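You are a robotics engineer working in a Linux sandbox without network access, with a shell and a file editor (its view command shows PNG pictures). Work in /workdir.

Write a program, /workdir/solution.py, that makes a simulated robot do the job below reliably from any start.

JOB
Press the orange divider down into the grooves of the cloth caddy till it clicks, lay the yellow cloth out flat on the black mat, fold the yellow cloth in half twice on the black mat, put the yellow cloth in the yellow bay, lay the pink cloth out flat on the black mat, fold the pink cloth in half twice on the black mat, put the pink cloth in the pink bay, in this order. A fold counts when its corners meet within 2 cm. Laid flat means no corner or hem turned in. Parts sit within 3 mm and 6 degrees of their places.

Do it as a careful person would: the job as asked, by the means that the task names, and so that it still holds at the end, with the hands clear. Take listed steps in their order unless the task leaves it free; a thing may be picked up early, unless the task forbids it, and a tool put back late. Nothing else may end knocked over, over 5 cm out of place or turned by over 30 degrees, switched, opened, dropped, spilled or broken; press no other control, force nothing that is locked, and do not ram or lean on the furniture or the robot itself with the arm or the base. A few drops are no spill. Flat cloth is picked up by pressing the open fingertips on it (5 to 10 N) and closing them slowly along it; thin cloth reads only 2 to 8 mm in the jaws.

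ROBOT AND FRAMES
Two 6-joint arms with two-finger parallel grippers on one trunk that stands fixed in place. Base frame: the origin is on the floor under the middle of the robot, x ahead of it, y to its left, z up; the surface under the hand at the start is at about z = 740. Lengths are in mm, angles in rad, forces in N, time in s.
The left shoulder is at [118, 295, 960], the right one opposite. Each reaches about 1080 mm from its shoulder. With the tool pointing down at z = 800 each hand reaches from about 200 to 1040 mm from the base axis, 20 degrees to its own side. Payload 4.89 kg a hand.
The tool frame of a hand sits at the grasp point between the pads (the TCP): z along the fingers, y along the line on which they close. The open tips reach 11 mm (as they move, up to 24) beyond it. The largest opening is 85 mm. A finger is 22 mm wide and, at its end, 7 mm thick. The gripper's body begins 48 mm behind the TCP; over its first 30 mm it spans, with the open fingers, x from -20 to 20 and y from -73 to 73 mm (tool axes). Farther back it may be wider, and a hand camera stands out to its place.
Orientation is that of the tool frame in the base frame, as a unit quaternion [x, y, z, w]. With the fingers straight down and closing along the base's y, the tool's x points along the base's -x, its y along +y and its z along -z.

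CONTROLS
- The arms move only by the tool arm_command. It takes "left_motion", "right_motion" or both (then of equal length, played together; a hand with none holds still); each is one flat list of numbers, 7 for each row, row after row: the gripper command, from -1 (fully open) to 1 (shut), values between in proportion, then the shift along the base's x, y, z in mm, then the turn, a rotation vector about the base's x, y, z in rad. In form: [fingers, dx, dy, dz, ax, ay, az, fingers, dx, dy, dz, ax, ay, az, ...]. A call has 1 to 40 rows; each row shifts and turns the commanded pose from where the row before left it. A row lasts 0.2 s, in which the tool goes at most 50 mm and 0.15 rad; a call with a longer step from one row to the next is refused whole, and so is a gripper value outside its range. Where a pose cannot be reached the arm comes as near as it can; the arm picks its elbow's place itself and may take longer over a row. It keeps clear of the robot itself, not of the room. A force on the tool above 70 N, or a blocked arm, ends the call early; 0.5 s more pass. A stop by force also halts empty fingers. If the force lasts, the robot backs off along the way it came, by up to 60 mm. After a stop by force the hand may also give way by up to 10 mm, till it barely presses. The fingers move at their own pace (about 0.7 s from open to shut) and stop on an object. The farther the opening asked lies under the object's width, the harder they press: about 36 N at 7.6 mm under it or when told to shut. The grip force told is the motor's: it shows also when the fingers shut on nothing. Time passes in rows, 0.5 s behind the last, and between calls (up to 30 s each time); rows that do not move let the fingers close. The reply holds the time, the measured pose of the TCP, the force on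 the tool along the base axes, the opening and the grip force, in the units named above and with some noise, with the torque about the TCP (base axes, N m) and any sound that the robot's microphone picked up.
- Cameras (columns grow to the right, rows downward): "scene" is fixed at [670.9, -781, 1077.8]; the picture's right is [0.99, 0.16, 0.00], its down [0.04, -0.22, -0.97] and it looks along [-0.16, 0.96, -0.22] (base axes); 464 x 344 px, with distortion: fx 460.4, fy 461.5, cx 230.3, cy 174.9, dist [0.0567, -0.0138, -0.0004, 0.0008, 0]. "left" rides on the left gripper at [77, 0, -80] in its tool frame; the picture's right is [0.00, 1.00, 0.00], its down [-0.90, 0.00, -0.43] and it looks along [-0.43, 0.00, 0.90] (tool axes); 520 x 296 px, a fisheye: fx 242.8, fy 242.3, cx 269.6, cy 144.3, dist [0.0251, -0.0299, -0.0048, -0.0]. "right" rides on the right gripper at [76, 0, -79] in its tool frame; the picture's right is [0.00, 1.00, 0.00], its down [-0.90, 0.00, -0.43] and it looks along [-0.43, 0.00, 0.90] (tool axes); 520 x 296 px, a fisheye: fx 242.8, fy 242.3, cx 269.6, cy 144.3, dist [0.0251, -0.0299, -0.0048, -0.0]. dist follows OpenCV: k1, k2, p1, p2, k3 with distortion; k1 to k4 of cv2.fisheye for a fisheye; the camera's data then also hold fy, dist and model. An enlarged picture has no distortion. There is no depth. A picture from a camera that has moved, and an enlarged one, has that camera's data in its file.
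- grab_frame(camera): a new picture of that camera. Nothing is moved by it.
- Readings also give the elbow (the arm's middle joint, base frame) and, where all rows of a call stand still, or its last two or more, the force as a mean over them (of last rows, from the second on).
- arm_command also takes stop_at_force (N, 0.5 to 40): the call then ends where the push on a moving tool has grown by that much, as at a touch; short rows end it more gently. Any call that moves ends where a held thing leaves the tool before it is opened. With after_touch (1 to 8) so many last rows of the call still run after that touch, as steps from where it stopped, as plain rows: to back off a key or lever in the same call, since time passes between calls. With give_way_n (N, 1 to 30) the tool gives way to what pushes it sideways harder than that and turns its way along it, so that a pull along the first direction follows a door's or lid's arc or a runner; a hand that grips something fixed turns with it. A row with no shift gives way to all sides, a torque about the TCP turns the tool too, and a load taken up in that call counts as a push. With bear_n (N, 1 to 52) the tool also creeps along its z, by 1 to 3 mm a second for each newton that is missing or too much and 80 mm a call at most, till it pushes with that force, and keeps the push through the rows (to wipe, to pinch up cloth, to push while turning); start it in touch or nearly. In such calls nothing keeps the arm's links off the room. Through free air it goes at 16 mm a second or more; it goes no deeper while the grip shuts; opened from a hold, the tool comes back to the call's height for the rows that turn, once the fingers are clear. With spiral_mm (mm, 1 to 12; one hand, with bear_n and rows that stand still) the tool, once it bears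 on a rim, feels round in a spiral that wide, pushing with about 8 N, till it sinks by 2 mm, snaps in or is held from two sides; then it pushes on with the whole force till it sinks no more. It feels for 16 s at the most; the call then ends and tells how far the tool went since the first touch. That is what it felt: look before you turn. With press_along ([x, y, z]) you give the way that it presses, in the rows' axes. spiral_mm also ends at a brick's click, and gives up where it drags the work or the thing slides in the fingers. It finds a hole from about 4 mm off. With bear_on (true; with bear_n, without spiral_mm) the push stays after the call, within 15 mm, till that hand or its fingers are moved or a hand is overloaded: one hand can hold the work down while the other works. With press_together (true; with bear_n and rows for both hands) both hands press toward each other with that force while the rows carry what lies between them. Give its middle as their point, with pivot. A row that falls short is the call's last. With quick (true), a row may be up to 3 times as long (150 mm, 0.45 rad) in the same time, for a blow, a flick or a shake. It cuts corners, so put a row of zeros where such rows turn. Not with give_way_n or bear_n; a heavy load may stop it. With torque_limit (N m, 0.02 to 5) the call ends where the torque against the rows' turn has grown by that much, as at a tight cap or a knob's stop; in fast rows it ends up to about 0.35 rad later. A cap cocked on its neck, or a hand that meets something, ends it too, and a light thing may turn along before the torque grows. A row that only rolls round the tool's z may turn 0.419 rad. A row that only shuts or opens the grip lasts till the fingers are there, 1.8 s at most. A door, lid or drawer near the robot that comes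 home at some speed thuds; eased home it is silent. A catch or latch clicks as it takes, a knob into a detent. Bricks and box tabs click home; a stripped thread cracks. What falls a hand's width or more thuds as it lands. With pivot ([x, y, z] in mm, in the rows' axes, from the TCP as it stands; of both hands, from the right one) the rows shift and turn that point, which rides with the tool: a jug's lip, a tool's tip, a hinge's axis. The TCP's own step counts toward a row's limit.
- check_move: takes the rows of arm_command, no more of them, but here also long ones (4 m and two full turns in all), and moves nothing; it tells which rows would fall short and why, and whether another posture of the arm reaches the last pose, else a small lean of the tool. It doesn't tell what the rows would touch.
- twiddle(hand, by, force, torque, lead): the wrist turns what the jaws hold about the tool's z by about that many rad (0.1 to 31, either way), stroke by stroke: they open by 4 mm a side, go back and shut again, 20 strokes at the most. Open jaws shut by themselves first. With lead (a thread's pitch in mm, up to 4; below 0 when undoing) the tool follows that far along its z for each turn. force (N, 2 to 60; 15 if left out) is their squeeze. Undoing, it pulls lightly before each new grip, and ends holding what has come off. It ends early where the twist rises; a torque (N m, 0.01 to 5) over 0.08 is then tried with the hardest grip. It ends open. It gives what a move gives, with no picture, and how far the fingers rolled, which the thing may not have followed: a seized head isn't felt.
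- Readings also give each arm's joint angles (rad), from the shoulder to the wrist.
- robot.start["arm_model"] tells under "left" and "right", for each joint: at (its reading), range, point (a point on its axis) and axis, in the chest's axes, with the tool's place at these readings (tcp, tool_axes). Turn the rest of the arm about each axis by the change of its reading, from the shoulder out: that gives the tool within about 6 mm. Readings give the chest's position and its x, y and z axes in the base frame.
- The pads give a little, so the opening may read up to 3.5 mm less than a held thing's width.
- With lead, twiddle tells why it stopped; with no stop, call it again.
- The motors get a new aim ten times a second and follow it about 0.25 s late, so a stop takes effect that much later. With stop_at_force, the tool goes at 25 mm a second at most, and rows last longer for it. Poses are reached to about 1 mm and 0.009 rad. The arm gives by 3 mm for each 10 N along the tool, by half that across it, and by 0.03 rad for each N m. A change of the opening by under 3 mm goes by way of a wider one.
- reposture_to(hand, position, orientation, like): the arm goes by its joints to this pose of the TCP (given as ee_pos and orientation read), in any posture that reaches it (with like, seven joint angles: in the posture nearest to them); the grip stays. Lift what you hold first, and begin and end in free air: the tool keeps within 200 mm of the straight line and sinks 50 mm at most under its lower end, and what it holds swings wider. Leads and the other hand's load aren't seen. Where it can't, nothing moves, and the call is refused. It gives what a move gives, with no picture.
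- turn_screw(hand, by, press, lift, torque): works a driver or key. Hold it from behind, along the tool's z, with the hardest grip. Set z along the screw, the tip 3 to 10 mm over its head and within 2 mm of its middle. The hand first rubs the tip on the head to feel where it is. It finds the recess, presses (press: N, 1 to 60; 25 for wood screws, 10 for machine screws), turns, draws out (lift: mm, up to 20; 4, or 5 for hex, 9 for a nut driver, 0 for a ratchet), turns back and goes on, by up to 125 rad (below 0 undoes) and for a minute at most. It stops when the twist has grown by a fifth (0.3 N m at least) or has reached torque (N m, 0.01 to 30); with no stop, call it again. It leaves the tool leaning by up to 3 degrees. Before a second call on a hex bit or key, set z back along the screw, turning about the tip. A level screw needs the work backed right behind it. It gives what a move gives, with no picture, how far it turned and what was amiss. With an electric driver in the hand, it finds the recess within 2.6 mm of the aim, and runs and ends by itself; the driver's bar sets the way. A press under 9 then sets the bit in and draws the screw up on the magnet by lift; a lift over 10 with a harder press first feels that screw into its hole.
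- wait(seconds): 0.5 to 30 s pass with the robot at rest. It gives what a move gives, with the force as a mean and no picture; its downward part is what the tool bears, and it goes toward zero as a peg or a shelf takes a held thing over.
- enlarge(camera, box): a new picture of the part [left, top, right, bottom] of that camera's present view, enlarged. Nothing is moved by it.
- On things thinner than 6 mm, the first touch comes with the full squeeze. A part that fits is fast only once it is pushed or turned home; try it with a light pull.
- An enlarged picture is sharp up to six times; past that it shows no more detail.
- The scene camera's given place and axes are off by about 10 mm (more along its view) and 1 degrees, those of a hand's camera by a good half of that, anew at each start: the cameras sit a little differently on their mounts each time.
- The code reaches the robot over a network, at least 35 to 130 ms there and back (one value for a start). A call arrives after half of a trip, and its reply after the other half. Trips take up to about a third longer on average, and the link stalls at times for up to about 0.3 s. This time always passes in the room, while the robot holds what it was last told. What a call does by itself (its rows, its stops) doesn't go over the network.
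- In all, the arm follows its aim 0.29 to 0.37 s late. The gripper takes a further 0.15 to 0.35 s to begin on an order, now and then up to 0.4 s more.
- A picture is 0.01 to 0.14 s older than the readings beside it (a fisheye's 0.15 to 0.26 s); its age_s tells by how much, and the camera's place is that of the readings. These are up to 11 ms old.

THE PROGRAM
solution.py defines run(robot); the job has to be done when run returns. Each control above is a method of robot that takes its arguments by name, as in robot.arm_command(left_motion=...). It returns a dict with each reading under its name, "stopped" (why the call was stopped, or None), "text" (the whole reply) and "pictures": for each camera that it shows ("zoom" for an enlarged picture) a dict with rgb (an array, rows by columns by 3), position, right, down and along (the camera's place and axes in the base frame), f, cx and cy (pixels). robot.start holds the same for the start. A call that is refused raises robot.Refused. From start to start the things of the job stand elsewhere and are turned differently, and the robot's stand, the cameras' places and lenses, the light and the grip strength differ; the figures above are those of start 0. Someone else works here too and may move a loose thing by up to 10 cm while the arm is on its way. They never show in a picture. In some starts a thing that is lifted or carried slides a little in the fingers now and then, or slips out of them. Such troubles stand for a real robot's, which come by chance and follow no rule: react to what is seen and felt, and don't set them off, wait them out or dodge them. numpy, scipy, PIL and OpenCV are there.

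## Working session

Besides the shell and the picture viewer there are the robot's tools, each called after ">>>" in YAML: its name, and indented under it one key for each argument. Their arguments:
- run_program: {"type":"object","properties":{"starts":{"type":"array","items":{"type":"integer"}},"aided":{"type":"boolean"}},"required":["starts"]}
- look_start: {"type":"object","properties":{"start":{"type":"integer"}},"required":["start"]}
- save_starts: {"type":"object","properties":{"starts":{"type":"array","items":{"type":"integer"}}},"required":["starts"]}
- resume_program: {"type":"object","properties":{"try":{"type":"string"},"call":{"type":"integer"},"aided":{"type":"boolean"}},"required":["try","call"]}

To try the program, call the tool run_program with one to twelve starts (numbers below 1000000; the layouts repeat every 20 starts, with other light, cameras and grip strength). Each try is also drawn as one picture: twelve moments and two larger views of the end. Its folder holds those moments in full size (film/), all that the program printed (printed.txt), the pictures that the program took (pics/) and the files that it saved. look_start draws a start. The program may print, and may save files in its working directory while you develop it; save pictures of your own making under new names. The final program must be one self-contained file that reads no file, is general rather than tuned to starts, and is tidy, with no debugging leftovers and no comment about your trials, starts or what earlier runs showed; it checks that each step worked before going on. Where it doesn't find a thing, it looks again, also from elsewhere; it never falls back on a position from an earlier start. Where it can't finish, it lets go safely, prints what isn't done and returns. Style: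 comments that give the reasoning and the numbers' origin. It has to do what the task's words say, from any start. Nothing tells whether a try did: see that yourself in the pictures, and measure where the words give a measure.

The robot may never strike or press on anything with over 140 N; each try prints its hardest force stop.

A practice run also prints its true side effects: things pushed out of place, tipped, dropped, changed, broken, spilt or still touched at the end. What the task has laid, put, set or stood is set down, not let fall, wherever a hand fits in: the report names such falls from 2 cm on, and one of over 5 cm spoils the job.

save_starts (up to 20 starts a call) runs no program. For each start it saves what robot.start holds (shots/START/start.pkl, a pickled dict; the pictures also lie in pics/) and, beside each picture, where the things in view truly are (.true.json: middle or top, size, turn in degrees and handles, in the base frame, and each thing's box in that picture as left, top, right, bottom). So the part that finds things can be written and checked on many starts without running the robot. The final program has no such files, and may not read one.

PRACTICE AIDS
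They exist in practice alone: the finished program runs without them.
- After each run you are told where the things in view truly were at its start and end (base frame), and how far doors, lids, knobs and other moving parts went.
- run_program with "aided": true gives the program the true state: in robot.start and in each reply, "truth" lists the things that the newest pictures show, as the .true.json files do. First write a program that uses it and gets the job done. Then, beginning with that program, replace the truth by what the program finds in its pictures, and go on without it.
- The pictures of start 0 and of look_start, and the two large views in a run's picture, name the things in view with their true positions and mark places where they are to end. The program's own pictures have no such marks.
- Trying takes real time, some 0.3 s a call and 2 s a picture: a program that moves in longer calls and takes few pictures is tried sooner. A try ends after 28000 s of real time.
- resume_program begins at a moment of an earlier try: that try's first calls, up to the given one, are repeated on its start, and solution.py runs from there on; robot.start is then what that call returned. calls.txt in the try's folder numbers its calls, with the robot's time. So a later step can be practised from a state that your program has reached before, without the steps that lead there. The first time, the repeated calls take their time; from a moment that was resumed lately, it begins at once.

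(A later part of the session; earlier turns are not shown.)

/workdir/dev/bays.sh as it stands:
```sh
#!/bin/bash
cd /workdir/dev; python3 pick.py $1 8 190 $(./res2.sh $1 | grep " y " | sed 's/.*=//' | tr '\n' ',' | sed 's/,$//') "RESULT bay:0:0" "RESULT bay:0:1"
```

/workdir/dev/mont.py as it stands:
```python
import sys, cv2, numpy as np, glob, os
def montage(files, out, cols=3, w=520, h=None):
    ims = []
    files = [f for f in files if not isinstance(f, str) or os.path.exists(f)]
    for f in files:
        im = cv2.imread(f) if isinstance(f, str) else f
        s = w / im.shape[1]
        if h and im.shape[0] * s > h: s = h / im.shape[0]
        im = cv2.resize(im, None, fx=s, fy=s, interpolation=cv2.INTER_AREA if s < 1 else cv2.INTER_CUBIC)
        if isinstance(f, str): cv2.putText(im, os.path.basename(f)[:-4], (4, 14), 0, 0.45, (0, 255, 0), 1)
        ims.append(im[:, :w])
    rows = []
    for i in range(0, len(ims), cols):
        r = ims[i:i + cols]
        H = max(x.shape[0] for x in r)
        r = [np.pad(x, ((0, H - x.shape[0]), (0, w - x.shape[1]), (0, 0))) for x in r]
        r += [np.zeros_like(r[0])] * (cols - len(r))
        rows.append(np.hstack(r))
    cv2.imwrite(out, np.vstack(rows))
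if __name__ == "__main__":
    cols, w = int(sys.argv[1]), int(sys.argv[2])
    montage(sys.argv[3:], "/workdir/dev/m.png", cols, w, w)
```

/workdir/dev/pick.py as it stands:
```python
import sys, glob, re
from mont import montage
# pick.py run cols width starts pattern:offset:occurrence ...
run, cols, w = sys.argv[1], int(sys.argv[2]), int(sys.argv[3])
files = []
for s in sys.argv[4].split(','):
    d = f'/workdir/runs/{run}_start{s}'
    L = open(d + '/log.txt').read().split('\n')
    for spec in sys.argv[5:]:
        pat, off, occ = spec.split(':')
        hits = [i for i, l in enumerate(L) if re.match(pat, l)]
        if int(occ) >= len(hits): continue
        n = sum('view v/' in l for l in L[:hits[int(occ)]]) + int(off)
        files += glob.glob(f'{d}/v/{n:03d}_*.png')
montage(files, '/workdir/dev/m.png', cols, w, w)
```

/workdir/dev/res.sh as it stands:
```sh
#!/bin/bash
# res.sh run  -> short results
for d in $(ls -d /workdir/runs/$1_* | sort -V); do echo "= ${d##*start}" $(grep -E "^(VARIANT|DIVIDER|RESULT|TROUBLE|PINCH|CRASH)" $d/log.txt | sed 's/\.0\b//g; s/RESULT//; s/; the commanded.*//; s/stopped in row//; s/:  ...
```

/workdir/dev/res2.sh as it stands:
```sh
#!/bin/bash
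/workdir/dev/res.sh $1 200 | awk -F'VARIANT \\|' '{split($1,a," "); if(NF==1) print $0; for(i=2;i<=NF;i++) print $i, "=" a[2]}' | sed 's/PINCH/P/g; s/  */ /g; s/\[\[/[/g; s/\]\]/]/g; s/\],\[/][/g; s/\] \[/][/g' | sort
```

>>> run_program:
  starts: [352,353,354,355,356,357,358,359,360,361,362,363]
  aided: true

```text
start 352: the program ran to its end; ended at 645 s after 405 calls; force stops 0; side effects: none; picture: runs/042_start352/film.png
truly, at the start (base frame, mm): handled divider middle [706.0, -152.0, 788.0], turned 15.0 degrees; yellow cloth middle [630.0, 671.0, 755.0], its own corners [[554.0, 775.0, 747.0], [554.0, 568.0, 744.0], [705.0, 582.0, 741.0], [712.0, 776.0, 741.0]], 36% lying open; black mat top [730.0, 330.0, 740.0], turned 90.0 degrees; yellow bay top [828.0, 0.0, 744.0], turned 90.0 degrees; pink cloth middle [831.0, 671.0, 754.0], its own corners [[723.0, 769.0, 743.0], [744.0, 578.0, 741.0], [887.0, 573.0, 741.0], [900.0, 764.0, 741.0]], 37% lying open; pink bay top [632.0, 0.0, 744.0], turned 90.0 degrees; cloth caddy middle [730.0, 0.0, 760.0], turned -90.0 degrees; divider stand middle [706.0, -152.0, 751.0], turned 15.0 degrees
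truly, at the end (base frame, mm): handled divider middle [731.0, 0.0, 789.0], turned 90.0 degrees; yellow cloth middle [827.0, 1.0, 749.0], its own corners [[759.0, -77.0, 750.0], [754.0, -70.0, 748.0], [759.0, -68.0, 753.0], [764.0, -68.0, 754.0]], 27% lying open; black mat top [730.0, 330.0, 740.0], turned 90.0 degrees; yellow bay top [829.0, 0.0, 744.0], turned 90.0 degrees; pink cloth middle [643.0, 8.0, 749.0], its own corners [[704.0, -75.0, 747.0], [700.0, -75.0, 748.0], [697.0, -74.0, 749.0], [700.0, -70.0, 753.0]], 26% lying open; pink bay top [633.0, 0.0, 744.0], turned 90.0 degrees; silicone spacer middle [380.0, -305.0, 749.0], turned -90.0 degrees; silicone spacer middle [392.0, -355.0, 749.0], turned -90.0 degrees; carriage plate middle [540.0, -370.0, 762.0], turned -90.0 degrees; silicone spacer middle [380.0, -405.0, 749.0], turned -90.0 degrees; silicone spacer middle [392.0, -455.0, 749.0], turned -90.0 degrees; divider stand middle [706.0, -152.0, 751.0], turned 15.0 degrees; belt clamp middle [380.0, -530.0, 749.0], turned -96.0 degrees; cloth caddy middle [731.0, 0.0, 760.0], turned -90.0 degrees
The job is done.

start 353: the program ran to its end; ended at 942 s after 611 calls; force stops 0; side effects: none; picture: runs/042_start353/film.png
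truly, at the start (base frame, mm): handled divider middle [592.0, -173.0, 788.0], turned 20.0 degrees; yellow cloth middle [630.0, 671.0, 755.0], its own corners [[554.0, 775.0, 747.0], [554.0, 568.0, 744.0], [705.0, 582.0, 741.0], [712.0, 776.0, 741.0]], 36% lying open; black mat top [730.0, 330.0, 740.0], turned 90.0 degrees; yellow bay top [828.0, 0.0, 744.0], turned 90.0 degrees; pink cloth middle [831.0, 671.0, 754.0], its own corners [[723.0, 769.0, 743.0], [744.0, 578.0, 741.0], [887.0, 573.0, 741.0], [900.0, 764.0, 741.0]], 37% lying open; pink bay top [632.0, 0.0, 744.0], turned 90.0 degrees; cloth caddy middle [730.0, 0.0, 760.0], turned -90.0 degrees; divider stand middle [592.0, -173.0, 751.0], turned 20.0 degrees
truly, at the end (base frame, mm): handled divider middle [729.0, 0.0, 789.0], turned 90.0 degrees; yellow cloth middle [831.0, -2.0, 749.0], its own corners [[753.0, -64.0, 745.0], [750.0, -58.0, 749.0], [751.0, -61.0, 754.0], [756.0, -65.0, 755.0]], 27% lying open; black mat top [730.0, 330.0, 740.0], turned 90.0 degrees; yellow bay top [827.0, 1.0, 744.0], turned 90.0 degrees; pink cloth middle [923.0, 364.0, 750.0], its own corners [[889.0, 477.0, 741.0], [870.0, 234.0, 741.0], [864.0, 464.0, 745.0], [912.0, 450.0, 741.0]], 30% lying open; pink bay top [631.0, 0.0, 744.0], turned 90.0 degrees; silicone spacer middle [380.0, -305.0, 749.0], turned -90.0 degrees; silicone spacer middle [392.0, -355.0, 749.0], turned -90.0 degrees; divider stand middle [592.0, -172.0, 751.0], turned 20.0 degrees; carriage plate middle [540.0, -370.0, 762.0], turned -90.0 degrees; carriage rest middle [540.0, -370.0, 747.0], turned -90.0 degrees; silicone spacer middle [380.0, -405.0, 749.0], turned -90.0 degrees; silicone spacer middle [392.0, -455.0, 749.0], turned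 -90.0 degrees; belt clamp middle [380.0, -530.0, 749.0], turned -96.0 degrees; cloth caddy middle [729.0, 0.0, 760.0], turned -90.0 degrees
Stopped because the cloth is not in the hand. Not done: the pink cloth does not lie folded in its bay

start 354: the program ran to its end; ended at 616 s after 408 calls; force stops 0; side effects: none; picture: runs/042_start354/film.png
truly, at the start (base frame, mm): handled divider middle [554.0, -165.0, 788.0], turned -15.0 degrees; yellow cloth middle [630.0, 671.0, 755.0], its own corners [[554.0, 775.0, 747.0], [554.0, 568.0, 744.0], [705.0, 582.0, 741.0], [712.0, 776.0, 741.0]], 36% lying open; black mat top [730.0, 330.0, 740.0], turned 90.0 degrees; yellow bay top [828.0, 0.0, 744.0], turned 90.0 degrees; pink cloth middle [831.0, 671.0, 754.0], its own corners [[723.0, 769.0, 743.0], [744.0, 578.0, 741.0], [887.0, 573.0, 741.0], [900.0, 764.0, 741.0]], 37% lying open; pink bay top [632.0, 0.0, 744.0], turned 90.0 degrees; divider stand middle [554.0, -165.0, 751.0], turned -15.0 degrees; cloth caddy middle [730.0, 0.0, 760.0], turned -90.0 degrees; silicone spacer middle [380.0, -305.0, 749.0], turned -90.0 degrees; carriage plate middle [540.0, -370.0, 762.0], turned -90.0 degrees
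truly, at the end (base frame, mm): handled divider middle [732.0, 1.0, 789.0], turned 90.0 degrees; yellow cloth middle [832.0, -1.0, 749.0], its own corners [[753.0, -72.0, 745.0], [757.0, -62.0, 748.0], [758.0, -61.0, 750.0], [759.0, -66.0, 751.0]], 26% lying open; black mat top [730.0, 330.0, 740.0], turned 90.0 degrees; yellow bay top [830.0, 1.0, 744.0], turned 90.0 degrees; pink cloth middle [644.0, 4.0, 749.0], its own corners [[704.0, -79.0, 749.0], [700.0, -79.0, 750.0], [697.0, -77.0, 752.0], [699.0, -71.0, 753.0]], 26% lying open; pink bay top [634.0, 1.0, 744.0], turned 90.0 degrees; silicone spacer middle [380.0, -305.0, 749.0], turned -90.0 degrees; divider stand middle [554.0, -165.0, 751.0], turned -15.0 degrees; silicone spacer middle [392.0, -355.0, 749.0], turned -90.0 degrees; carriage plate middle [540.0, -370.0, 762.0], turned -90.0 degrees; carriage rest middle [540.0, -370.0, 747.0], turned -90.0 degrees; silicone spacer middle [380.0, -405.0, 749.0], turned -90.0 degrees; silicone spacer middle [392.0, -455.0, 749.0], turned -90.0 degrees; belt clamp middle [380.0, -530.0, 749.0], turned -96.0 degrees; cloth caddy middle [732.0, 1.0, 760.0], turned -90.0 degrees
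The job is done.

start 355: the program ran to its end; ended at 597 s after 383 calls; force stops 0; side effects: none; picture: runs/042_start355/film.png
truly, at the start (base frame, mm): handled divider middle [690.0, -170.0, 788.0], turned 8.0 degrees; yellow cloth middle [630.0, 671.0, 755.0], its own corners [[554.0, 775.0, 747.0], [554.0, 568.0, 744.0], [705.0, 582.0, 741.0], [712.0, 776.0, 741.0]], 36% lying open; black mat top [730.0, 330.0, 740.0], turned 90.0 degrees; yellow bay top [828.0, 0.0, 744.0], turned 90.0 degrees; pink cloth middle [831.0, 671.0, 754.0], its own corners [[723.0, 769.0, 743.0], [744.0, 578.0, 741.0], [887.0, 573.0, 741.0], [900.0, 764.0, 741.0]], 37% lying open; pink bay top [632.0, 0.0, 744.0], turned 90.0 degrees; cloth caddy middle [730.0, 0.0, 760.0], turned -90.0 degrees; divider stand middle [690.0, -170.0, 751.0], turned 8.0 degrees
truly, at the end (base frame, mm): handled divider middle [731.0, 1.0, 789.0], turned 90.0 degrees; yellow cloth middle [832.0, -3.0, 749.0], its own corners [[749.0, -71.0, 745.0], [754.0, -64.0, 748.0], [754.0, -60.0, 751.0], [758.0, -64.0, 755.0]], 26% lying open; black mat top [730.0, 330.0, 740.0], turned 90.0 degrees; yellow bay top [829.0, 1.0, 744.0], turned 90.0 degrees; pink cloth middle [643.0, 8.0, 748.0], its own corners [[708.0, -75.0, 745.0], [703.0, -76.0, 746.0], [700.0, -72.0, 750.0], [700.0, -68.0, 753.0]], 27% lying open; pink bay top [633.0, 0.0, 744.0], turned 90.0 degrees; silicone spacer middle [380.0, -305.0, 749.0], turned -90.0 degrees; silicone spacer middle [392.0, -355.0, 749.0], turned -90.0 degrees; carriage plate middle [540.0, -370.0, 762.0], turned -90.0 degrees; silicone spacer middle [380.0, -405.0, 749.0], turned -90.0 degrees; silicone spacer middle [392.0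, -455.0, 749.0], turned -90.0 degrees; divider stand middle [690.0, -169.0, 751.0], turned 8.0 degrees; belt clamp middle [380.0, -530.0, 749.0], turned -96.0 degrees; cloth caddy middle [731.0, 1.0, 760.0], turned -90.0 degrees
The job is done.

start 356: the program ran to its end; ended at 664 s after 442 calls; force stops 0; side effects: none; picture: runs/042_start356/film.png
truly, at the start (base frame, mm): handled divider middle [670.0, -160.0, 788.0], turned -8.0 degrees; yellow cloth middle [630.0, 671.0, 755.0], its own corners [[554.0, 775.0, 747.0], [554.0, 568.0, 744.0], [705.0, 582.0, 741.0], [712.0, 776.0, 741.0]], 36% lying open; black mat top [730.0, 330.0, 740.0], turned 90.0 degrees; yellow bay top [828.0, 0.0, 744.0], turned 90.0 degrees; pink cloth middle [831.0, 671.0, 754.0], its own corners [[723.0, 769.0, 743.0], [744.0, 578.0, 741.0], [887.0, 573.0, 741.0], [900.0, 764.0, 741.0]], 37% lying open; pink bay top [632.0, 0.0, 744.0], turned 90.0 degrees; cloth caddy middle [730.0, 0.0, 760.0], turned -90.0 degrees; divider stand middle [670.0, -160.0, 751.0], turned -8.0 degrees
truly, at the end (base frame, mm): handled divider middle [730.0, 0.0, 789.0], turned 90.0 degrees; yellow cloth middle [829.0, -4.0, 749.0], its own corners [[755.0, -75.0, 747.0], [758.0, -77.0, 751.0], [765.0, -72.0, 753.0], [768.0, -72.0, 756.0]], 26% lying open; black mat top [730.0, 330.0, 740.0], turned 90.0 degrees; yellow bay top [828.0, 1.0, 744.0], turned 90.0 degrees; pink cloth middle [644.0, 13.0, 752.0], its own corners [[710.0, -58.0, 745.0], [704.0, -66.0, 745.0], [696.0, -65.0, 745.0], [695.0, -65.0, 747.0]], 25% lying open; pink bay top [632.0, 0.0, 744.0], turned 90.0 degrees; silicone spacer middle [380.0, -305.0, 749.0], turned -90.0 degrees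; silicone spacer middle [392.0, -355.0, 749.0], turned -90.0 degrees; carriage plate middle [540.0, -370.0, 762.0], turned -90.0 degrees; silicone spacer middle [380.0, -405.0, 749.0], turned -90.0 degrees; divider stand middle [670.0, -161.0, 751.0], turned -8.0 degrees; silicone spacer middle [392.0, -455.0, 749.0], turned -90.0 degrees; belt clamp middle [380.0, -530.0, 749.0], turned -96.0 degrees; cloth caddy middle [730.0, 0.0, 760.0], turned -90.0 degrees
The job is done.

start 357: the program ran to its end; ended at 747 s after 505 calls; force stops 0; side effects: none; picture: runs/042_start357/film.png
truly, at the start (base frame, mm): handled divider middle [704.0, -155.0, 788.0], turned 13.0 degrees; yellow cloth middle [630.0, 671.0, 755.0], its own corners [[554.0, 775.0, 747.0], [554.0, 568.0, 744.0], [705.0, 582.0, 741.0], [712.0, 776.0, 741.0]], 36% lying open; black mat top [730.0, 330.0, 740.0], turned 90.0 degrees; yellow bay top [828.0, 0.0, 744.0], turned 90.0 degrees; pink cloth middle [831.0, 671.0, 754.0], its own corners [[723.0, 769.0, 743.0], [744.0, 578.0, 741.0], [887.0, 573.0, 741.0], [900.0, 764.0, 741.0]], 37% lying open; pink bay top [632.0, 0.0, 744.0], turned 90.0 degrees; cloth caddy middle [730.0, 0.0, 760.0], turned -90.0 degrees; divider stand middle [704.0, -155.0, 751.0], turned 13.0 degrees
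truly, at the end (base frame, mm): handled divider middle [730.0, -3.0, 789.0], turned 90.0 degrees; yellow cloth middle [831.0, -7.0, 752.0], its own corners [[751.0, -68.0, 745.0], [745.0, -64.0, 746.0], [745.0, -59.0, 754.0], [757.0, -64.0, 756.0]], 26% lying open; black mat top [730.0, 330.0, 740.0], turned 90.0 degrees; yellow bay top [828.0, -4.0, 744.0], turned 90.0 degrees; pink cloth middle [647.0, 0.0, 749.0], its own corners [[717.0, -82.0, 748.0], [710.0, -77.0, 749.0], [696.0, -79.0, 756.0], [699.0, -74.0, 762.0]], 26% lying open; pink bay top [632.0, -3.0, 744.0], turned 90.0 degrees; silicone spacer middle [380.0, -305.0, 749.0], turned -90.0 degrees; silicone spacer middle [392.0, -355.0, 749.0], turned -90.0 degrees; carriage plate middle [540.0, -370.0, 762.0], turned -90.0 degrees; carriage rest middle [540.0, -370.0, 747.0], turned -90.0 degrees; silicone spacer middle [380.0, -405.0, 749.0], turned -90.0 degrees; silicone spacer middle [392.0, -455.0, 749.0], turned -90.0 degrees; divider stand middle [704.0, -155.0, 751.0], turned 13.0 degrees; belt clamp middle [380.0, -530.0, 749.0], turned -96.0 degrees; cloth caddy middle [730.0, -3.0, 760.0], turned -90.0 degrees
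The job is done.

start 358: the program ran to its end; ended at 604 s after 387 calls; force stops 0; side effects: none; picture: runs/042_start358/film.png
truly, at the start (base frame, mm): handled divider middle [755.0, -167.0, 788.0], turned 2.0 degrees; yellow cloth middle [630.0, 671.0, 755.0], its own corners [[554.0, 775.0, 747.0], [554.0, 568.0, 744.0], [705.0, 582.0, 741.0], [712.0, 776.0, 741.0]], 36% lying open; black mat top [730.0, 330.0, 740.0], turned 90.0 degrees; yellow bay top [828.0, 0.0, 744.0], turned 90.0 degrees; pink cloth middle [831.0, 671.0, 754.0], its own corners [[723.0, 769.0, 743.0], [744.0, 578.0, 741.0], [887.0, 573.0, 741.0], [900.0, 764.0, 741.0]], 37% lying open; pink bay top [632.0, 0.0, 744.0], turned 90.0 degrees; cloth caddy middle [730.0, 0.0, 760.0], turned -90.0 degrees; divider stand middle [755.0, -167.0, 751.0], turned 2.0 degrees
truly, at the end (base frame, mm): handled divider middle [731.0, 0.0, 789.0], turned 90.0 degrees; yellow cloth middle [832.0, -2.0, 749.0], its own corners [[756.0, -72.0, 748.0], [754.0, -67.0, 746.0], [756.0, -59.0, 748.0], [761.0, -66.0, 754.0]], 26% lying open; black mat top [730.0, 330.0, 740.0], turned 90.0 degrees; yellow bay top [829.0, 1.0, 744.0], turned 90.0 degrees; pink cloth middle [650.0, 12.0, 759.0], its own corners [[718.0, -66.0, 746.0], [721.0, -60.0, 749.0], [709.0, -66.0, 748.0], [711.0, -64.0, 752.0]], 18% lying open; pink bay top [633.0, 0.0, 744.0], turned 90.0 degrees; silicone spacer middle [380.0, -305.0, 749.0], turned -90.0 degrees; silicone spacer middle [392.0, -355.0, 749.0], turned -90.0 degrees; carriage plate middle [540.0, -370.0, 762.0], turned -90.0 degrees; carriage rest middle [540.0, -370.0, 747.0], turned -90.0 degrees; silicone spacer middle [380.0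, -405.0, 749.0], turned -90.0 degrees; silicone spacer middle [392.0, -455.0, 749.0], turned -90.0 degrees; divider stand middle [755.0, -167.0, 751.0], turned 2.0 degrees; belt clamp middle [380.0, -530.0, 749.0], turned -96.0 degrees; cloth caddy middle [731.0, 0.0, 760.0], turned -90.0 degrees
The job is done.

start 359: the program ran to its end; ended at 719 s after 481 calls; force stops 0; side effects: none; picture: runs/042_start359/film.png
truly, at the start (base frame, mm): handled divider middle [669.0, -146.0, 788.0], turned -7.0 degrees; yellow cloth middle [630.0, 671.0, 755.0], its own corners [[554.0, 775.0, 747.0], [554.0, 568.0, 744.0], [705.0, 582.0, 741.0], [712.0, 776.0, 741.0]], 36% lying open; black mat top [730.0, 330.0, 740.0], turned 90.0 degrees; yellow bay top [828.0, 0.0, 744.0], turned 90.0 degrees; pink cloth middle [831.0, 671.0, 754.0], its own corners [[723.0, 769.0, 743.0], [744.0, 578.0, 741.0], [887.0, 573.0, 741.0], [900.0, 764.0, 741.0]], 37% lying open; pink bay top [632.0, 0.0, 744.0], turned 90.0 degrees; cloth caddy middle [730.0, 0.0, 760.0], turned -90.0 degrees; divider stand middle [669.0, -146.0, 751.0], turned -7.0 degrees
truly, at the end (base frame, mm): handled divider middle [732.0, -1.0, 789.0], turned 91.0 degrees; yellow cloth middle [838.0, -6.0, 749.0], its own corners [[756.0, -68.0, 750.0], [755.0, -63.0, 749.0], [756.0, -57.0, 749.0], [759.0, -65.0, 751.0]], 27% lying open; black mat top [730.0, 330.0, 740.0], turned 90.0 degrees; yellow bay top [830.0, 0.0, 744.0], turned 90.0 degrees; pink cloth middle [648.0, 4.0, 750.0], its own corners [[722.0, -56.0, 748.0], [710.0, -75.0, 745.0], [706.0, -75.0, 747.0], [706.0, -71.0, 758.0]], 26% lying open; pink bay top [634.0, -1.0, 744.0], turned 90.0 degrees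; silicone spacer middle [380.0, -305.0, 749.0], turned -90.0 degrees; silicone spacer middle [392.0, -355.0, 749.0], turned -90.0 degrees; carriage plate middle [540.0, -370.0, 762.0], turned -90.0 degrees; carriage rest middle [540.0, -370.0, 747.0], turned -90.0 degrees; silicone spacer middle [380.0, -405.0, 749.0], turned -90.0 degrees; divider stand middle [669.0, -146.0, 751.0], turned -7.0 degrees; silicone spacer middle [392.0, -455.0, 749.0], turned -90.0 degrees; belt clamp middle [380.0, -530.0, 749.0], turned -96.0 degrees; cloth caddy middle [732.0, -1.0, 760.0], turned -90.0 degrees
The job is done.

start 360: the program ran to its end; ended at 765 s after 497 calls; force stops 0; side effects: none; picture: runs/042_start360/film.png
truly, at the start (base frame, mm): handled divider middle [620.0, -181.0, 788.0], turned 3.0 degrees; yellow cloth middle [630.0, 671.0, 755.0], its own corners [[554.0, 775.0, 747.0], [553.0, 568.0, 744.0], [705.0, 582.0, 741.0], [712.0, 776.0, 741.0]], 36% lying open; black mat top [730.0, 330.0, 740.0], turned 90.0 degrees; yellow bay top [828.0, 0.0, 744.0], turned 90.0 degrees; pink cloth middle [831.0, 671.0, 754.0], its own corners [[723.0, 769.0, 743.0], [744.0, 579.0, 741.0], [886.0, 574.0, 741.0], [900.0, 764.0, 741.0]], 37% lying open; pink bay top [632.0, 0.0, 744.0], turned 90.0 degrees; cloth caddy middle [730.0, 0.0, 760.0], turned -90.0 degrees; divider stand middle [620.0, -181.0, 751.0], turned 3.0 degrees
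truly, at the end (base frame, mm): handled divider middle [731.0, 1.0, 789.0], turned 90.0 degrees; yellow cloth middle [826.0, -5.0, 749.0], its own corners [[752.0, -74.0, 745.0], [745.0, -66.0, 746.0], [747.0, -64.0, 752.0], [750.0, -64.0, 754.0]], 27% lying open; black mat top [730.0, 330.0, 740.0], turned 90.0 degrees; yellow bay top [829.0, 1.0, 744.0], turned 90.0 degrees; pink cloth middle [639.0, 11.0, 749.0], its own corners [[699.0, -75.0, 748.0], [697.0, -75.0, 749.0], [694.0, -71.0, 751.0], [696.0, -65.0, 755.0]], 27% lying open; pink bay top [633.0, 1.0, 744.0], turned 90.0 degrees; silicone spacer middle [380.0, -305.0, 749.0], turned -90.0 degrees; silicone spacer middle [392.0, -355.0, 749.0], turned -90.0 degrees; divider stand middle [620.0, -181.0, 751.0], turned 3.0 degrees; carriage plate middle [540.0, -370.0, 762.0], turned -90.0 degrees; carriage rest middle [540.0, -370.0, 747.0], turned -90.0 degrees; silicone spacer middle [380.0, -405.0, 749.0], turned -90.0 degrees; silicone spacer middle [392.0, -455.0, 749.0], turned -90.0 degrees; belt clamp middle [380.0, -530.0, 749.0], turned -96.0 degrees; cloth caddy middle [731.0, 1.0, 760.0], turned -90.0 degrees
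The job is done.

start 361: the program ran to its end; ended at 762 s after 511 calls; force stops 0; side effects: none; picture: runs/042_start361/film.png
truly, at the start (base frame, mm): handled divider middle [673.0, -189.0, 788.0], turned 20.0 degrees; yellow cloth middle [630.0, 671.0, 755.0], its own corners [[554.0, 775.0, 747.0], [553.0, 568.0, 744.0], [705.0, 582.0, 741.0], [712.0, 776.0, 741.0]], 36% lying open; black mat top [730.0, 330.0, 740.0], turned 90.0 degrees; yellow bay top [828.0, 0.0, 744.0], turned 90.0 degrees; pink cloth middle [831.0, 671.0, 754.0], its own corners [[723.0, 769.0, 743.0], [744.0, 579.0, 741.0], [886.0, 574.0, 741.0], [900.0, 764.0, 741.0]], 37% lying open; pink bay top [632.0, 0.0, 744.0], turned 90.0 degrees; cloth caddy middle [730.0, 0.0, 760.0], turned -90.0 degrees
truly, at the end (base frame, mm): handled divider middle [732.0, 0.0, 789.0], turned 90.0 degrees; yellow cloth middle [830.0, -8.0, 749.0], its own corners [[750.0, -76.0, 745.0], [749.0, -64.0, 750.0], [752.0, -61.0, 752.0], [758.0, -64.0, 756.0]], 27% lying open; black mat top [730.0, 330.0, 740.0], turned 90.0 degrees; yellow bay top [830.0, 0.0, 744.0], turned 90.0 degrees; pink cloth middle [646.0, 5.0, 748.0], its own corners [[714.0, -74.0, 750.0], [710.0, -78.0, 749.0], [699.0, -75.0, 747.0], [701.0, -71.0, 753.0]], 27% lying open; pink bay top [634.0, 0.0, 744.0], turned 90.0 degrees; silicone spacer middle [380.0, -305.0, 749.0], turned -90.0 degrees; silicone spacer middle [392.0, -355.0, 749.0], turned -90.0 degrees; carriage plate middle [540.0, -370.0, 762.0], turned -90.0 degrees; carriage rest middle [540.0, -370.0, 747.0], turned -90.0 degrees; silicone spacer middle [380.0, -405.0, 749.0], turned -90.0 degrees; divider stand middle [673.0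, -189.0, 751.0], turned 20.0 degrees; silicone spacer middle [392.0, -455.0, 749.0], turned -90.0 degrees; belt clamp middle [380.0, -530.0, 749.0], turned -96.0 degrees; cloth caddy middle [732.0, 0.0, 760.0], turned -90.0 degrees
The job is done.

start 362: the program ran to its end; ended at 670 s after 427 calls; force stops 0; side effects: none; picture: runs/042_start362/film.png
truly, at the start (base frame, mm): handled divider middle [620.0, -191.0, 788.0], turned 12.0 degrees; yellow cloth middle [630.0, 671.0, 755.0], its own corners [[554.0, 775.0, 747.0], [554.0, 568.0, 744.0], [705.0, 582.0, 741.0], [712.0, 776.0, 741.0]], 36% lying open; black mat top [730.0, 330.0, 740.0], turned 90.0 degrees; yellow bay top [828.0, 0.0, 744.0], turned 90.0 degrees; pink cloth middle [831.0, 671.0, 754.0], its own corners [[723.0, 769.0, 743.0], [744.0, 578.0, 741.0], [887.0, 573.0, 741.0], [900.0, 764.0, 741.0]], 37% lying open; pink bay top [632.0, 0.0, 744.0], turned 90.0 degrees; cloth caddy middle [730.0, 0.0, 760.0], turned -90.0 degrees; divider stand middle [620.0, -191.0, 751.0], turned 12.0 degrees
truly, at the end (base frame, mm): handled divider middle [731.0, 0.0, 789.0], turned 90.0 degrees; yellow cloth middle [831.0, -6.0, 749.0], its own corners [[746.0, -66.0, 751.0], [745.0, -62.0, 750.0], [749.0, -55.0, 751.0], [750.0, -56.0, 752.0]], 27% lying open; black mat top [730.0, 330.0, 740.0], turned 90.0 degrees; yellow bay top [829.0, 0.0, 744.0], turned 90.0 degrees; pink cloth middle [647.0, 10.0, 751.0], its own corners [[709.0, -63.0, 746.0], [702.0, -68.0, 747.0], [683.0, -69.0, 751.0], [700.0, -66.0, 753.0]], 26% lying open; pink bay top [633.0, 0.0, 744.0], turned 90.0 degrees; silicone spacer middle [380.0, -305.0, 749.0], turned -90.0 degrees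; silicone spacer middle [392.0, -355.0, 749.0], turned -90.0 degrees; carriage plate middle [540.0, -370.0, 762.0], turned -90.0 degrees; divider stand middle [620.0, -191.0, 751.0], turned 12.0 degrees; carriage rest middle [540.0, -370.0, 747.0], turned -90.0 degrees; silicone spacer middle [380.0, -405.0, 749.0], turned -90.0 degrees; silicone spacer middle [392.0, -455.0, 749.0], turned -90.0 degrees; belt clamp middle [380.0, -530.0, 749.0], turned -96.0 degrees; cloth caddy middle [731.0, 0.0, 760.0], turned -90.0 degrees
The job is done.

start 363: the program ran to its end; ended at 609 s after 417 calls; force stops 0; side effects: none; picture: runs/042_start363/film.png
truly, at the start (base frame, mm): handled divider middle [780.0, -194.0, 788.0], turned 11.0 degrees; yellow cloth middle [630.0, 671.0, 755.0], its own corners [[554.0, 775.0, 747.0], [554.0, 568.0, 744.0], [705.0, 582.0, 741.0], [712.0, 776.0, 741.0]], 36% lying open; black mat top [730.0, 330.0, 740.0], turned 90.0 degrees; yellow bay top [828.0, 0.0, 744.0], turned 90.0 degrees; pink cloth middle [831.0, 671.0, 754.0], its own corners [[723.0, 769.0, 743.0], [744.0, 578.0, 741.0], [887.0, 573.0, 741.0], [900.0, 764.0, 741.0]], 37% lying open; pink bay top [632.0, 0.0, 744.0], turned 90.0 degrees; cloth caddy middle [730.0, 0.0, 760.0], turned -90.0 degrees
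truly, at the end (base frame, mm): handled divider middle [730.0, 0.0, 789.0], turned 90.0 degrees; yellow cloth middle [831.0, -1.0, 749.0], its own corners [[762.0, -71.0, 745.0], [754.0, -66.0, 746.0], [754.0, -63.0, 749.0], [756.0, -67.0, 754.0]], 26% lying open; black mat top [730.0, 330.0, 740.0], turned 90.0 degrees; yellow bay top [828.0, 0.0, 744.0], turned 90.0 degrees; pink cloth middle [655.0, 17.0, 754.0], its own corners [[709.0, -69.0, 745.0], [705.0, -73.0, 745.0], [695.0, -74.0, 745.0], [705.0, -64.0, 752.0]], 21% lying open; pink bay top [632.0, 0.0, 744.0], turned 90.0 degrees; silicone spacer middle [380.0, -305.0, 749.0], turned -90.0 degrees; silicone spacer middle [392.0, -355.0, 749.0], turned -90.0 degrees; carriage plate middle [540.0, -370.0, 762.0], turned -90.0 degrees; carriage rest middle [540.0, -370.0, 747.0], turned -90.0 degrees; silicone spacer middle [380.0, -405.0, 749.0], turned -90.0 degrees; silicone spacer middle [392.0, -455.0, 749.0], turned -90.0 degrees; belt clamp middle [380.0, -530.0, 749.0], turned -96.0 degrees; divider stand middle [780.0, -194.0, 751.0], turned 11.0 degrees; cloth caddy middle [730.0, 0.0, 760.0], turned -90.0 degrees
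The job is done.
```

```bash
cd /workdir/dev && ./res2.sh 042 | cut -c1-700; ./bays.sh 042
```

```text
 p flat 4 P 2.3 2.4 sz [150,152,305,306] 445 [-5,8][-2,4] P 4.1 3.4 sz [158,150,156,157] 233 [-13,18][-2,6][-9,10] S22 h31 a28 P 4.3 bay [14,5][10,1][10,10] S15 h47 a21 0 end 608 =363
 p flat 4 P 2.4 2.3 sz [152,153,306,306] 454 [-3,8][-3,3] P 4.2 5.1 sz [166,152,154,154] 236 [-7,16][-1,7][-4,4] S17 h18 a27 P 6.3 sz [161,151,147,154] 226 [2,13][1,9][-2,3] S13 h16 a26 P 6.6 sz [162,151,147,154] 226 [5,12][3,9][0,0] S14 h16 a27 P 6.2 sz [166,150,141,153] 221 [-10,18][-2,14][3,-1] S23 h23 a27 TROUBLE the corners of the pink cloth do not meet sz [166,151,142,154] 223 [-10,18][-2,14][3,-1] S23 h23 a27 sz [166,151,142,154] 223 [-10,18][-2,14][3,-1] S23 h23 a27 P 4.9 sz [165,150,137,153] 219 [-10,17][1,13][-2,0] S20 h25 a26 TROUBLE the corners of the pink cloth do not meet sz [166,151,137,154] 220 [-10,17][1,13][-2,0] S20 h25 a26 P 2.7 kite 397 209 P 5.1 2.2 tri 48 P 3.1 2.5 TRO
 p flat 4 P 2.5 2.6 sz [151,153,305,306] 452 [-3,7][-2,1] P 3.4 5.1 sz [160,153,154,156] 234 [-8,13][-4,6][-5,4] S15 h15 a28 P 5.1 bay [8,-3][3,-4][0,4] S13 h21 a27 0 end 597 =355
 p flat 4 P 2.5 2.6 sz [152,153,308,306] 455 [-4,5][-3,1] P 3.4 3.2 sz [161,153,154,155] 234 [-8,12][-1,4][-3,3] S14 h16 a28 P 6.2 sz [155,152,148,153] 222 [-1,9][1,1][-6,3] S12 h16 a26 P 4.8 bay [7,-2][3,-2][2,6] S10 h23 a26 0 end 616 =354
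 p flat 4 P 2.8 3.1 sz [152,153,308,306] 453 [-4,7][-4,1] P 4 3.2 sz [162,154,153,155] 235 [-7,13][-1,5][-3,4] S14 h16 a28 P 7.1 sz [153,152,149,156] 223 [2,8][2,3][-5,5] S11 h16 a26 P 6 bay [16,19][4,0][0,4] S24 h25 a26 0 end 718 =359
 p flat 4 P 2.9 2.7 sz [151,153,305,306] 452 [-3,6][-3,1] P 3.5 3.7 sz [160,151,153,156] 231 [-6,12][-1,6][-4,4] S13 h17 a27 P 4.7 bay [14,7][8,-1][-1,0] S16 h29 a25 0 end 664 =356
 p flat 4 P 2.9 2.9 sz [151,152,304,305] 449 [-3,8][0,1] P 4.8 3.3 sz [157,151,155,155] 231 [-9,15][-3,8][-7,9] S17 h18 a28 P 4.8 bay [26,6][19,1][17,3] S27 h32 a26 0 end 670 =362
 p flat 4 P 2.9 3.1 sz [152,153,306,305] 455 [-1,6][-1,0] P 4.3 3.7 sz [159,154,154,158] 236 [-7,14][-2,6][-5,7] S15 h27 a28 P 6 bay [15,1][11,-3][2,4] S15 h20 a27 0 end 761 =361
 p flat 4 P 3.1 2.8 sz [151,152,304,304] 449 [-2,6][-2,1] P 4.4 3.7 sz [159,153,153,158] 234 [-6,13][-2,5][-4,6] S14 h29 a28 P 6.3 bay [9,0][12,6][2,2] S13 h49 a18 0 end 604 =358
 p flat 4 P 4.1 3.4 sz [152,153,304,306] 452 [-3,8][-2,1] P 5.3 3.8 sz [158,153,156,155] 234 [-9,15][-1,2][-7,9] S17 h21 a27 P 6.5 bay [7,-1][3,-1][3,4] S8 h21 a26 0 end 645 =352
 p flat 4 P 4.8 3.3 sz [153,153,308,308] 460 [-2,6][-1,0] P 3.7 3.9 sz [163,154,155,157] 239 [-6,14][0,6][-4,4] S15 h17 a27 P 6.7 sz [154,154,151,156] 225 [0,7][1,2][-2,2] S8 h17 a26 P 6.9 bay [21,-3][14,2][3,5] S24 h27 a26 0 end 746 =357
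 p flat 4 P 5.3 2.4 sz [150,153,307,300] 449 [-3,6][-4,-3] P 5.1 3.5 sz [159,153,155,156] 233 [-8,18][-1,5][-5,7] S19 h27 a28 P 6.7 bay [5,-4][3,-4][2,6] S12 h25 a27 0 end 764 =360
 y flat 3 P 2.3 2.5 sz [152,153,306,307] 453 [-3,6][-1,3] P 4.2 3 sz [154,154,154,157] 232 [-6,10][-3,5][-5,7] S12 h19 a27 P 5.5 bay [-5,-11][-1,-1][1,-5] S13 h21 a26 0 =354
 y flat 3 P 2.6 2.4 sz [151,152,305,304] 450 [-2,8][0,1] P 3.2 3.4 sz [160,153,155,156] 233 [-9,15][-5,9][-8,5] S17 h19 a27 P 4.7 bay [-3,-11][-4,-7][1,-1] S11 h21 a27 0 =362
 y flat 3 P 2.6 2.4 sz [151,153,306,304] 451 [-2,8][-1,0] P 4.9 4.8 sz [160,153,155,156] 234 [-7,14][-2,6][-5,4] S15 h17 a27 P 6.1 bay [-5,-11][0,-4][4,-4] S15 h20 a26 0 =355
 y flat 3 P 2.6 2.9 sz [150,152,305,305] 448 [-2,9][-1,0] P 3.7 2.9 sz [157,153,153,156] 231 [-6,16][-1,7][-4,8] S17 h19 a28 P 7.1 bay [0,-13][-2,-8][5,-7] S13 h19 a26 0 =358
 y flat 3 P 2.8 2.8 sz [149,152,305,301] 443 [-3,5][-2,0] P 4 4.2 sz [158,153,155,156] 230 [-9,14][-3,9][-5,6] S16 h17 a27 P 4.3 bay [8,-8][0,-3][2,-4] S12 h21 a26 0 =363
 y flat 3 P 3.8 2.5 sz [151,153,307,305] 452 [-2,10][-2,2] P 4.1 3.8 sz [159,153,156,156] 234 [-8,12][-2,4][-8,5] S14 h16 a27 P 5.9 bay [2,-3][-1,3][5,-4] S11 h21 a27 0 =353
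 y flat 3 P 5.1 2.8 sz [151,153,305,306] 451 [-3,7][-1,2] P 4.1 5.9 sz [161,153,154,154] 233 [-8,14][-2,5][-5,4] S16 h16 a27 P 5.4 sz [151,153,150,153] 221 [0,7][2,3][-3,2] S7 h16 a27 P 6.5 bay [0,-9][-5,-2][5,0] S11 h22 a27 0 =352
 y flat 5 P 2.4 2.6 sz [150,152,306,303] 447 [-5,6][-4,2] P 4.7 3.6 sz [161,153,154,155] 235 [-8,16][0,6][-4,5] S18 h19 a28 P 6.4 sz [151,154,151,154] 222 [-4,11][2,2][-5,5] S13 h17 a26 P 7.6 bay [5,-10][-2,-2][3,0] S13 h22 a27 0 =360
 y flat 5 P 2.5 2.2 sz [152,153,308,307] 454 [-7,4][-4,3] P 4.8 4.2 sz [161,152,158,157] 240 [-9,15][-2,7][-9,7] S17 h19 a28 P 5.2 sz [156,154,156,156] 231 [-4,15][1,7][-8,2] S17 h17 a27 P 4.7 bay [6,-9][0,-5][12,-5] S15 h28 a26 0 =357
 y flat 5 P 3.2 2.7 sz [151,153,307,307] 451 [-5,8][-4,4] P 4.5 4.8 sz [160,151,154,156] 234 [-5,15][-2,6][-5,6] S15 h16 a27 P 4.7 bay [0,-11][-1,-6][3,-8] S11 h21 a27 0 =359
 y flat 5 P 3.3 3.4 sz [150,153,305,303] 450 [-3,7][-3,2] P 4.6 5.2 sz [157,151,157,156] 234 [-9,15][-4,10][-10,10] S17 h18 a28 P 5.2 bay [-10,-3][-7,-5][3,0] S16 h26 a26 0 =356
 y flat 9 P 2.7 2.9 sz [150,154,307,305] 452 [-4,7][0,4] P 4.4 3 sz [162,154,155,154] 235 [-6,20][-6,13][-4,8] S21 h15 a28 P 4.1 sz [154,154,149,155] 222 [-4,13][0,5][-3,6] S14 h16 a26 P 6.4 bay [-2,-15][-3,-3][6,-3] S18 h23 a27 0 =361
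```

View /workdir/dev/m.png

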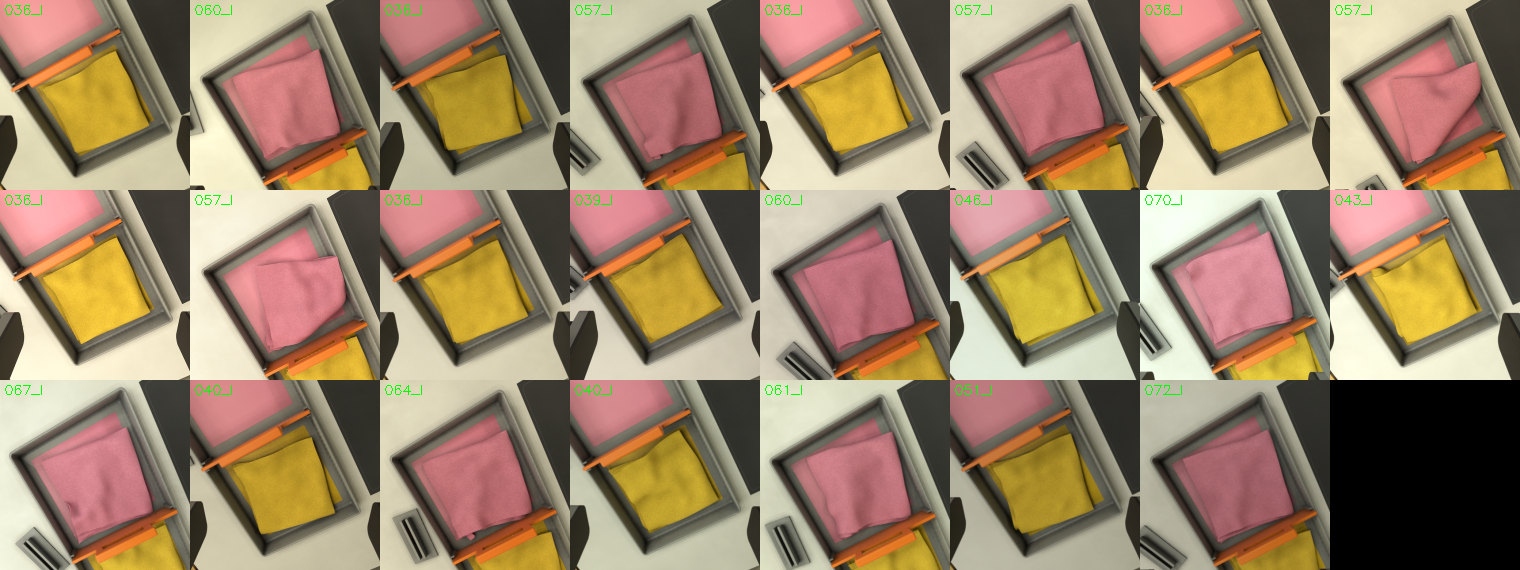

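```bash
cd /workdir/dev && ls -t *.py | tr '\n' ' '; python3 - <<'EOF'
import pickle, glob
s = pickle.load(open(sorted(glob.glob('/workdir/shots/*/start.pkl'))[0],'rb'))
print(s['arm_model']['left']['range'])
EOF
grep -A32 "PINCH" ../runs/042_start362/log.txt | tail -34 | grep -v TRUE | cut -c1-150
```

```text
lib.py full.py e32.py ed.py hdr.py e31.py n.py e30.py t21.py t22.py e29.py e28.py t20.py t18.py e27.py sub.py t17.py t16.py e26.py dbg.py e25.py m2.py t15.py e24.py l.py t14.py e23.py t10.py e21.py k.py e22.py j.py rs.py t13.py t12.py t11.py e20.py e19.py i.py t9.py e18.py h.py t8.py e17.py e16.py t7.py hang.py e15.py g.py pick.py e14.py f.py t6.py e13.py e12.py z.py e11.py e10.py y.py e9.py x.py e8.py tail.py e7.py e6.py e5.py t5.py t4.py t2.py t3.py t1.py mont.py e4.py e3.py base.py e2.py e1.py [[-2.96706, 2.96706], [-1.65806, 1.95477], [0.0, 0.0], [0.03491, 2.86234], [-1.15192, 4.76475], [-2.96706, 2.96706], [-3.05433, 3.05433]]
    #386 [595s real 1238]  
    view v/055_l
--
PINCH 4.8
    #402 [622s real 1301] L n=13 p=[588.5, 223.7, 983.3] F=[-0.6, 0.6, -0.4] w=4.8 g=38.6  
    #403 [623s real 1305]  
    #404 [626s real 1316] L n=11 p=[616.3, 231.8, 984.2] F=[-0.1, 0.2, -0.5] w=4.0 g=39.0  
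    #405 [627s real 1320]  
    #406 [631s real 1336] L n=12 p=[497.5, 135.6, 984.1] F=[-1.2, 0.2, 1.2] w=4.0 g=38.7  
    #407 [634s real 1350] L n=11 p=[493.9, 139.7, 932.6] F=[0.1, 0.6, -0.2] w=3.9 g=38.5  
    #408 [635s real 1354]  
    #409 [640s real 1385] L n=23 p=[684.4, -51.9, 777.6] F=[-0.5, 0.7, 2.1] w=3.9 g=38.5  
    #410 [642s real 1390]  
    #411 [643s real 1397] L n=1 p=[684.3, -51.6, 777.3] F=[-0.12, 0.0, 0.38] w=29.5 g=0.1  
    #412 [644s real 1402] L n=3 p=[670.6, -38.1, 804.9] F=[0.3, 0.7, -0.4] w=29.5 g=0.0  
    #413 [646s real 1404] L n=2 p=[670.1, -39.1, 833.7] F=[0.1, 0.4, 0.0] w=29.5 g=0.0  
    #414 [647s real 1405]  
    #415 [648s real 1406] L n=1 p=[670.0, -39.2, 833.6] F=[-0.15, -0.06, -0.04] w=0.2 g=31.7  
    #416 [650s real 1407] L n=2 p=[685.8, -51.1, 836.3] F=[0.7, 0.9, -0.4] w=0.2 g=31.8  
    #417 [652s real 1413] L n=8 p=[685.5, -50.7, 775.6] F=[0.2, 1.0, 2.4] w=0.2 g=31.4  
    #418 [653s real 1417]  
    #419 [655s real 1423] L n=6 p=[687.6, -51.7, 894.0] F=[0.2, -0.7, -0.8] w=0.2 g=31.2  
    #420 [656s real 1424]  
    #421 [660s real 1428] L n=11 p=[632.4, 0.1, 935.5] F=[0.1, -0.1, 0.0] w=0.2 g=31.5  
    #422 [662s real 1430] L n=8 p=[670.5, -17.7, 1029.0] F=[0.7, -0.9, -0.9] w=84.7 g=0.0  
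    #423 [663s real 1431]  
    view v/057_l
RESULT bay [[26, 6], [19, 1], [17, 3]] S27 h32 a26 0
    #425 [668s real 1437] L n=17 p=[429.1, 640.5, 1003.4] F=[1.0, 0.2, -0.2] w=84.7 g=0.1  
    #426 [669s real 1438]  
    #427 [670s real 1439] R n=3 p=[430.1, -200.7, 999.4] F=[-0.4, 0.1, 0.1] w=84.6 g=0.1  
RESULT end 670
```

```bash
cd /workdir/dev && cat e23.py e24.py e25.py e26.py | cut -c1-220; grep -n "1\.95" *.py | grep -v lib.py | cut -c1-160; grep -h "def " j.py k.py l.py m2.py i.py h.py g.py | cut -c1-170
```

```text
def run(robot):
    b = resume(robot); f = M(b, "yellow")
    ol = f.see(np.array([656., 256]), 130, 4); f.note("f2")
    for n, v in enumerate([(22, 66, .4, 4), (22, 66, .4, 4), (22, 85, .4, 4), (18, 55, .4, 4)]):
        log("VARIANT |", n, v)
        ol = f.flap(ol, *v, watch=n in (0, 3))
def run(robot):
    b, k = begin(robot)
    for n, colour in enumerate(("yellow", "pink")):
        NAMES[:] = [colour + " cloth"]
        mode = k % 3; F = k // 3 % 2; P = k // 6
        log("VARIANT |", f"K{mode} F{F} P{P}", colour[0])
        f = M(b, colour)
        ol = f.fold2(f.fold1(f.spread()), [(.7, .7), (.7, .1)][F])
        f.bay2(f.push(ol, [-4, 7][P]), mode)
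TR = [None, (-85, 85, 35, 32, 14), (-85, 85, 35, 32, 0, 0), (-85, 85, 25, 26, 0, 4), (-85, 85, 60, 32, 12), (-125, 35, 35, 32, 10), (-85, 85, 22, 32, 12),
      (-125, 35, 30, 28, 0, 0), (-85, 85, 110, 32, 12), (-125, 125, 30, 28, 0, 6), (-85, 85, 5, 10, 10), None]
KN = [dict(drift=25), dict(drift=-25), dict(ahead=24), dict(ahead=-24), dict(high=12), dict(high=-12), dict(inset=21), dict(slack=8), dict(lean=.35), dict(lean=-.25), dict(yaw=.15), dict(yaw=-.15)]
CA = [dict(w=24), dict(pitch=.6, x0=-75), dict(pitch=-.3, x0=-50), dict(x0=-75, path=((.45, .8), (.8, .5), (.97, .22)))]
def run(robot):
    b, k = quick(robot)
    for n, colour in enumerate(("yellow", "pink")):
        NAMES[:] = [colour + " cloth"]
        kn, ca = (k + 5 * n) % 12, (k + n) % 4
        log("VARIANT |", f"T{k:02d} N{kn:02d} C{ca}", colour[0])
        f = N(b, colour)
        ol = f.fold1(f.spread())
        if TR[k]: ol = f.trim(ol, *TR[k])
        f.bay3(f.fold2(ol, **KN[kn]), **CA[ca])
CA = [dict(), dict(PITCH=.9, BEGIN=-85), dict(LAST=.5), dict(PITCH=.3, BEGIN=-68)]
F1 = [(0, 0, 0), (3, 0, 0), (-3, 0, 0), (0, 0, 8)]
def run(robot):
    b, k = quick(robot)
    for n, colour in enumerate(CLOTHS):
        NAMES[:] = [colour + " cloth"]
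        f = ClothJob(b, colour)
        f.TILT = [12, 20, 28][k % 3]; ca = k % 4; f1 = (k // 3 + n) % 4
        f.__dict__.update(CA[ca]); f.FIRST = F1[f1]
        log("VARIANT |", f"C{ca} T{f.TILT} F{f1}", colour[0])
        f.run()
def I(v): return np.round(v).astype(int).tolist()
def spread_of(C): return int(max(np.linalg.norm(a - b) for a in C for b in C))
def truth(): return np.array(TRUTH[NAMES[0]]["own_corners"], float) - [0, 0, 740]
    def note(self, tag, two=False):
    def loose(self, p, st, speed=130):
    def fold1(self, C, dr=0, dl=0):
    def strip(self, o):
    def hem(self, o, ex, ey):
    def ridge2(self, ol, inset, lean, inside, lead, backs=(.7, -.1)):
    def stack(self, xy, yaw=0.0):
    def tip(self, ol, d):
def begin(robot, divider=True):
    def corner(self, ol):
    def peek(self, xy):
    def cycle(self, ol, s, w, lean, force, watch=False):
    def pat(self, xy, yaw, h=5):
    def wide2(self, ol, w, two):
    def iron(self, xy, d, floor, pitch, w):
    def grab(self, ol, s, pitch):
    def bay1(self, ol, s, w, pitch=.35):
    def fold2(self, ol, backs):
    def push(self, ol, overlap):
    def bay2(self, ol, mode):
    def trim(self, ol, xr, xl, r, w0, w1, move=None):
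    def fold2(self, ol, drift=0, ahead=0, high=0, inset=13, slack=0, lean=0, yaw=0, pyaw=0):
        def P(d, h, k=0, u=1, y=0):
        def run(st, v=130):
    def bay3(self, ol, s=22, pitch=0, x0=-62, w=34, path=((.25, .8), (.6, .5), (.87, .22))):
def quick(robot):
    def __init__(self, b, colour):
    def hem(self, o, ex, ey):
    def stack(self, xy, yaw=0.0):
    def ridge2(self, pts, inset, pull, nudge, backs):
    def tobay(self, pts, depth, w, force, side=.2):
def begin(robot, divider=True):
    def note(self, tag, two=False):
    def come(self, grips, w, h):
    def fold1(self, lean, wipe, end=180):
    def retreat(self, w, d=30):
    def ridge2(self, pts, backs):
    def edge_pinch(self, h, e, u, yaw, t0, t1, depth, w, steps, fixed, force=7):
    def over2(self, pts, t0, t1, depth, w, steps, fixed):
        def end(p, s):
        def pose(h, t):
        def run(ts):
    def tobay(self, pts, X, depth, w, tilt, force, steps, yl):
def begin(robot):
    def finish(self, grips, way, end, mode, val, w, h=9):
    def top(self): return int(TRUTH[NAMES[0]]["top_z"] - 740)
    def fold1(self, mode, val, w):
    def sweep(self, edges, u, depth, w, tilt, force, steps, side=.0):
```

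```bash
cd /workdir/dev && python3 pick.py 042 4 380 363,362,360,355 "PINCH:-1:2" "PINCH:-1:-1"
```

```text
(no output)
```

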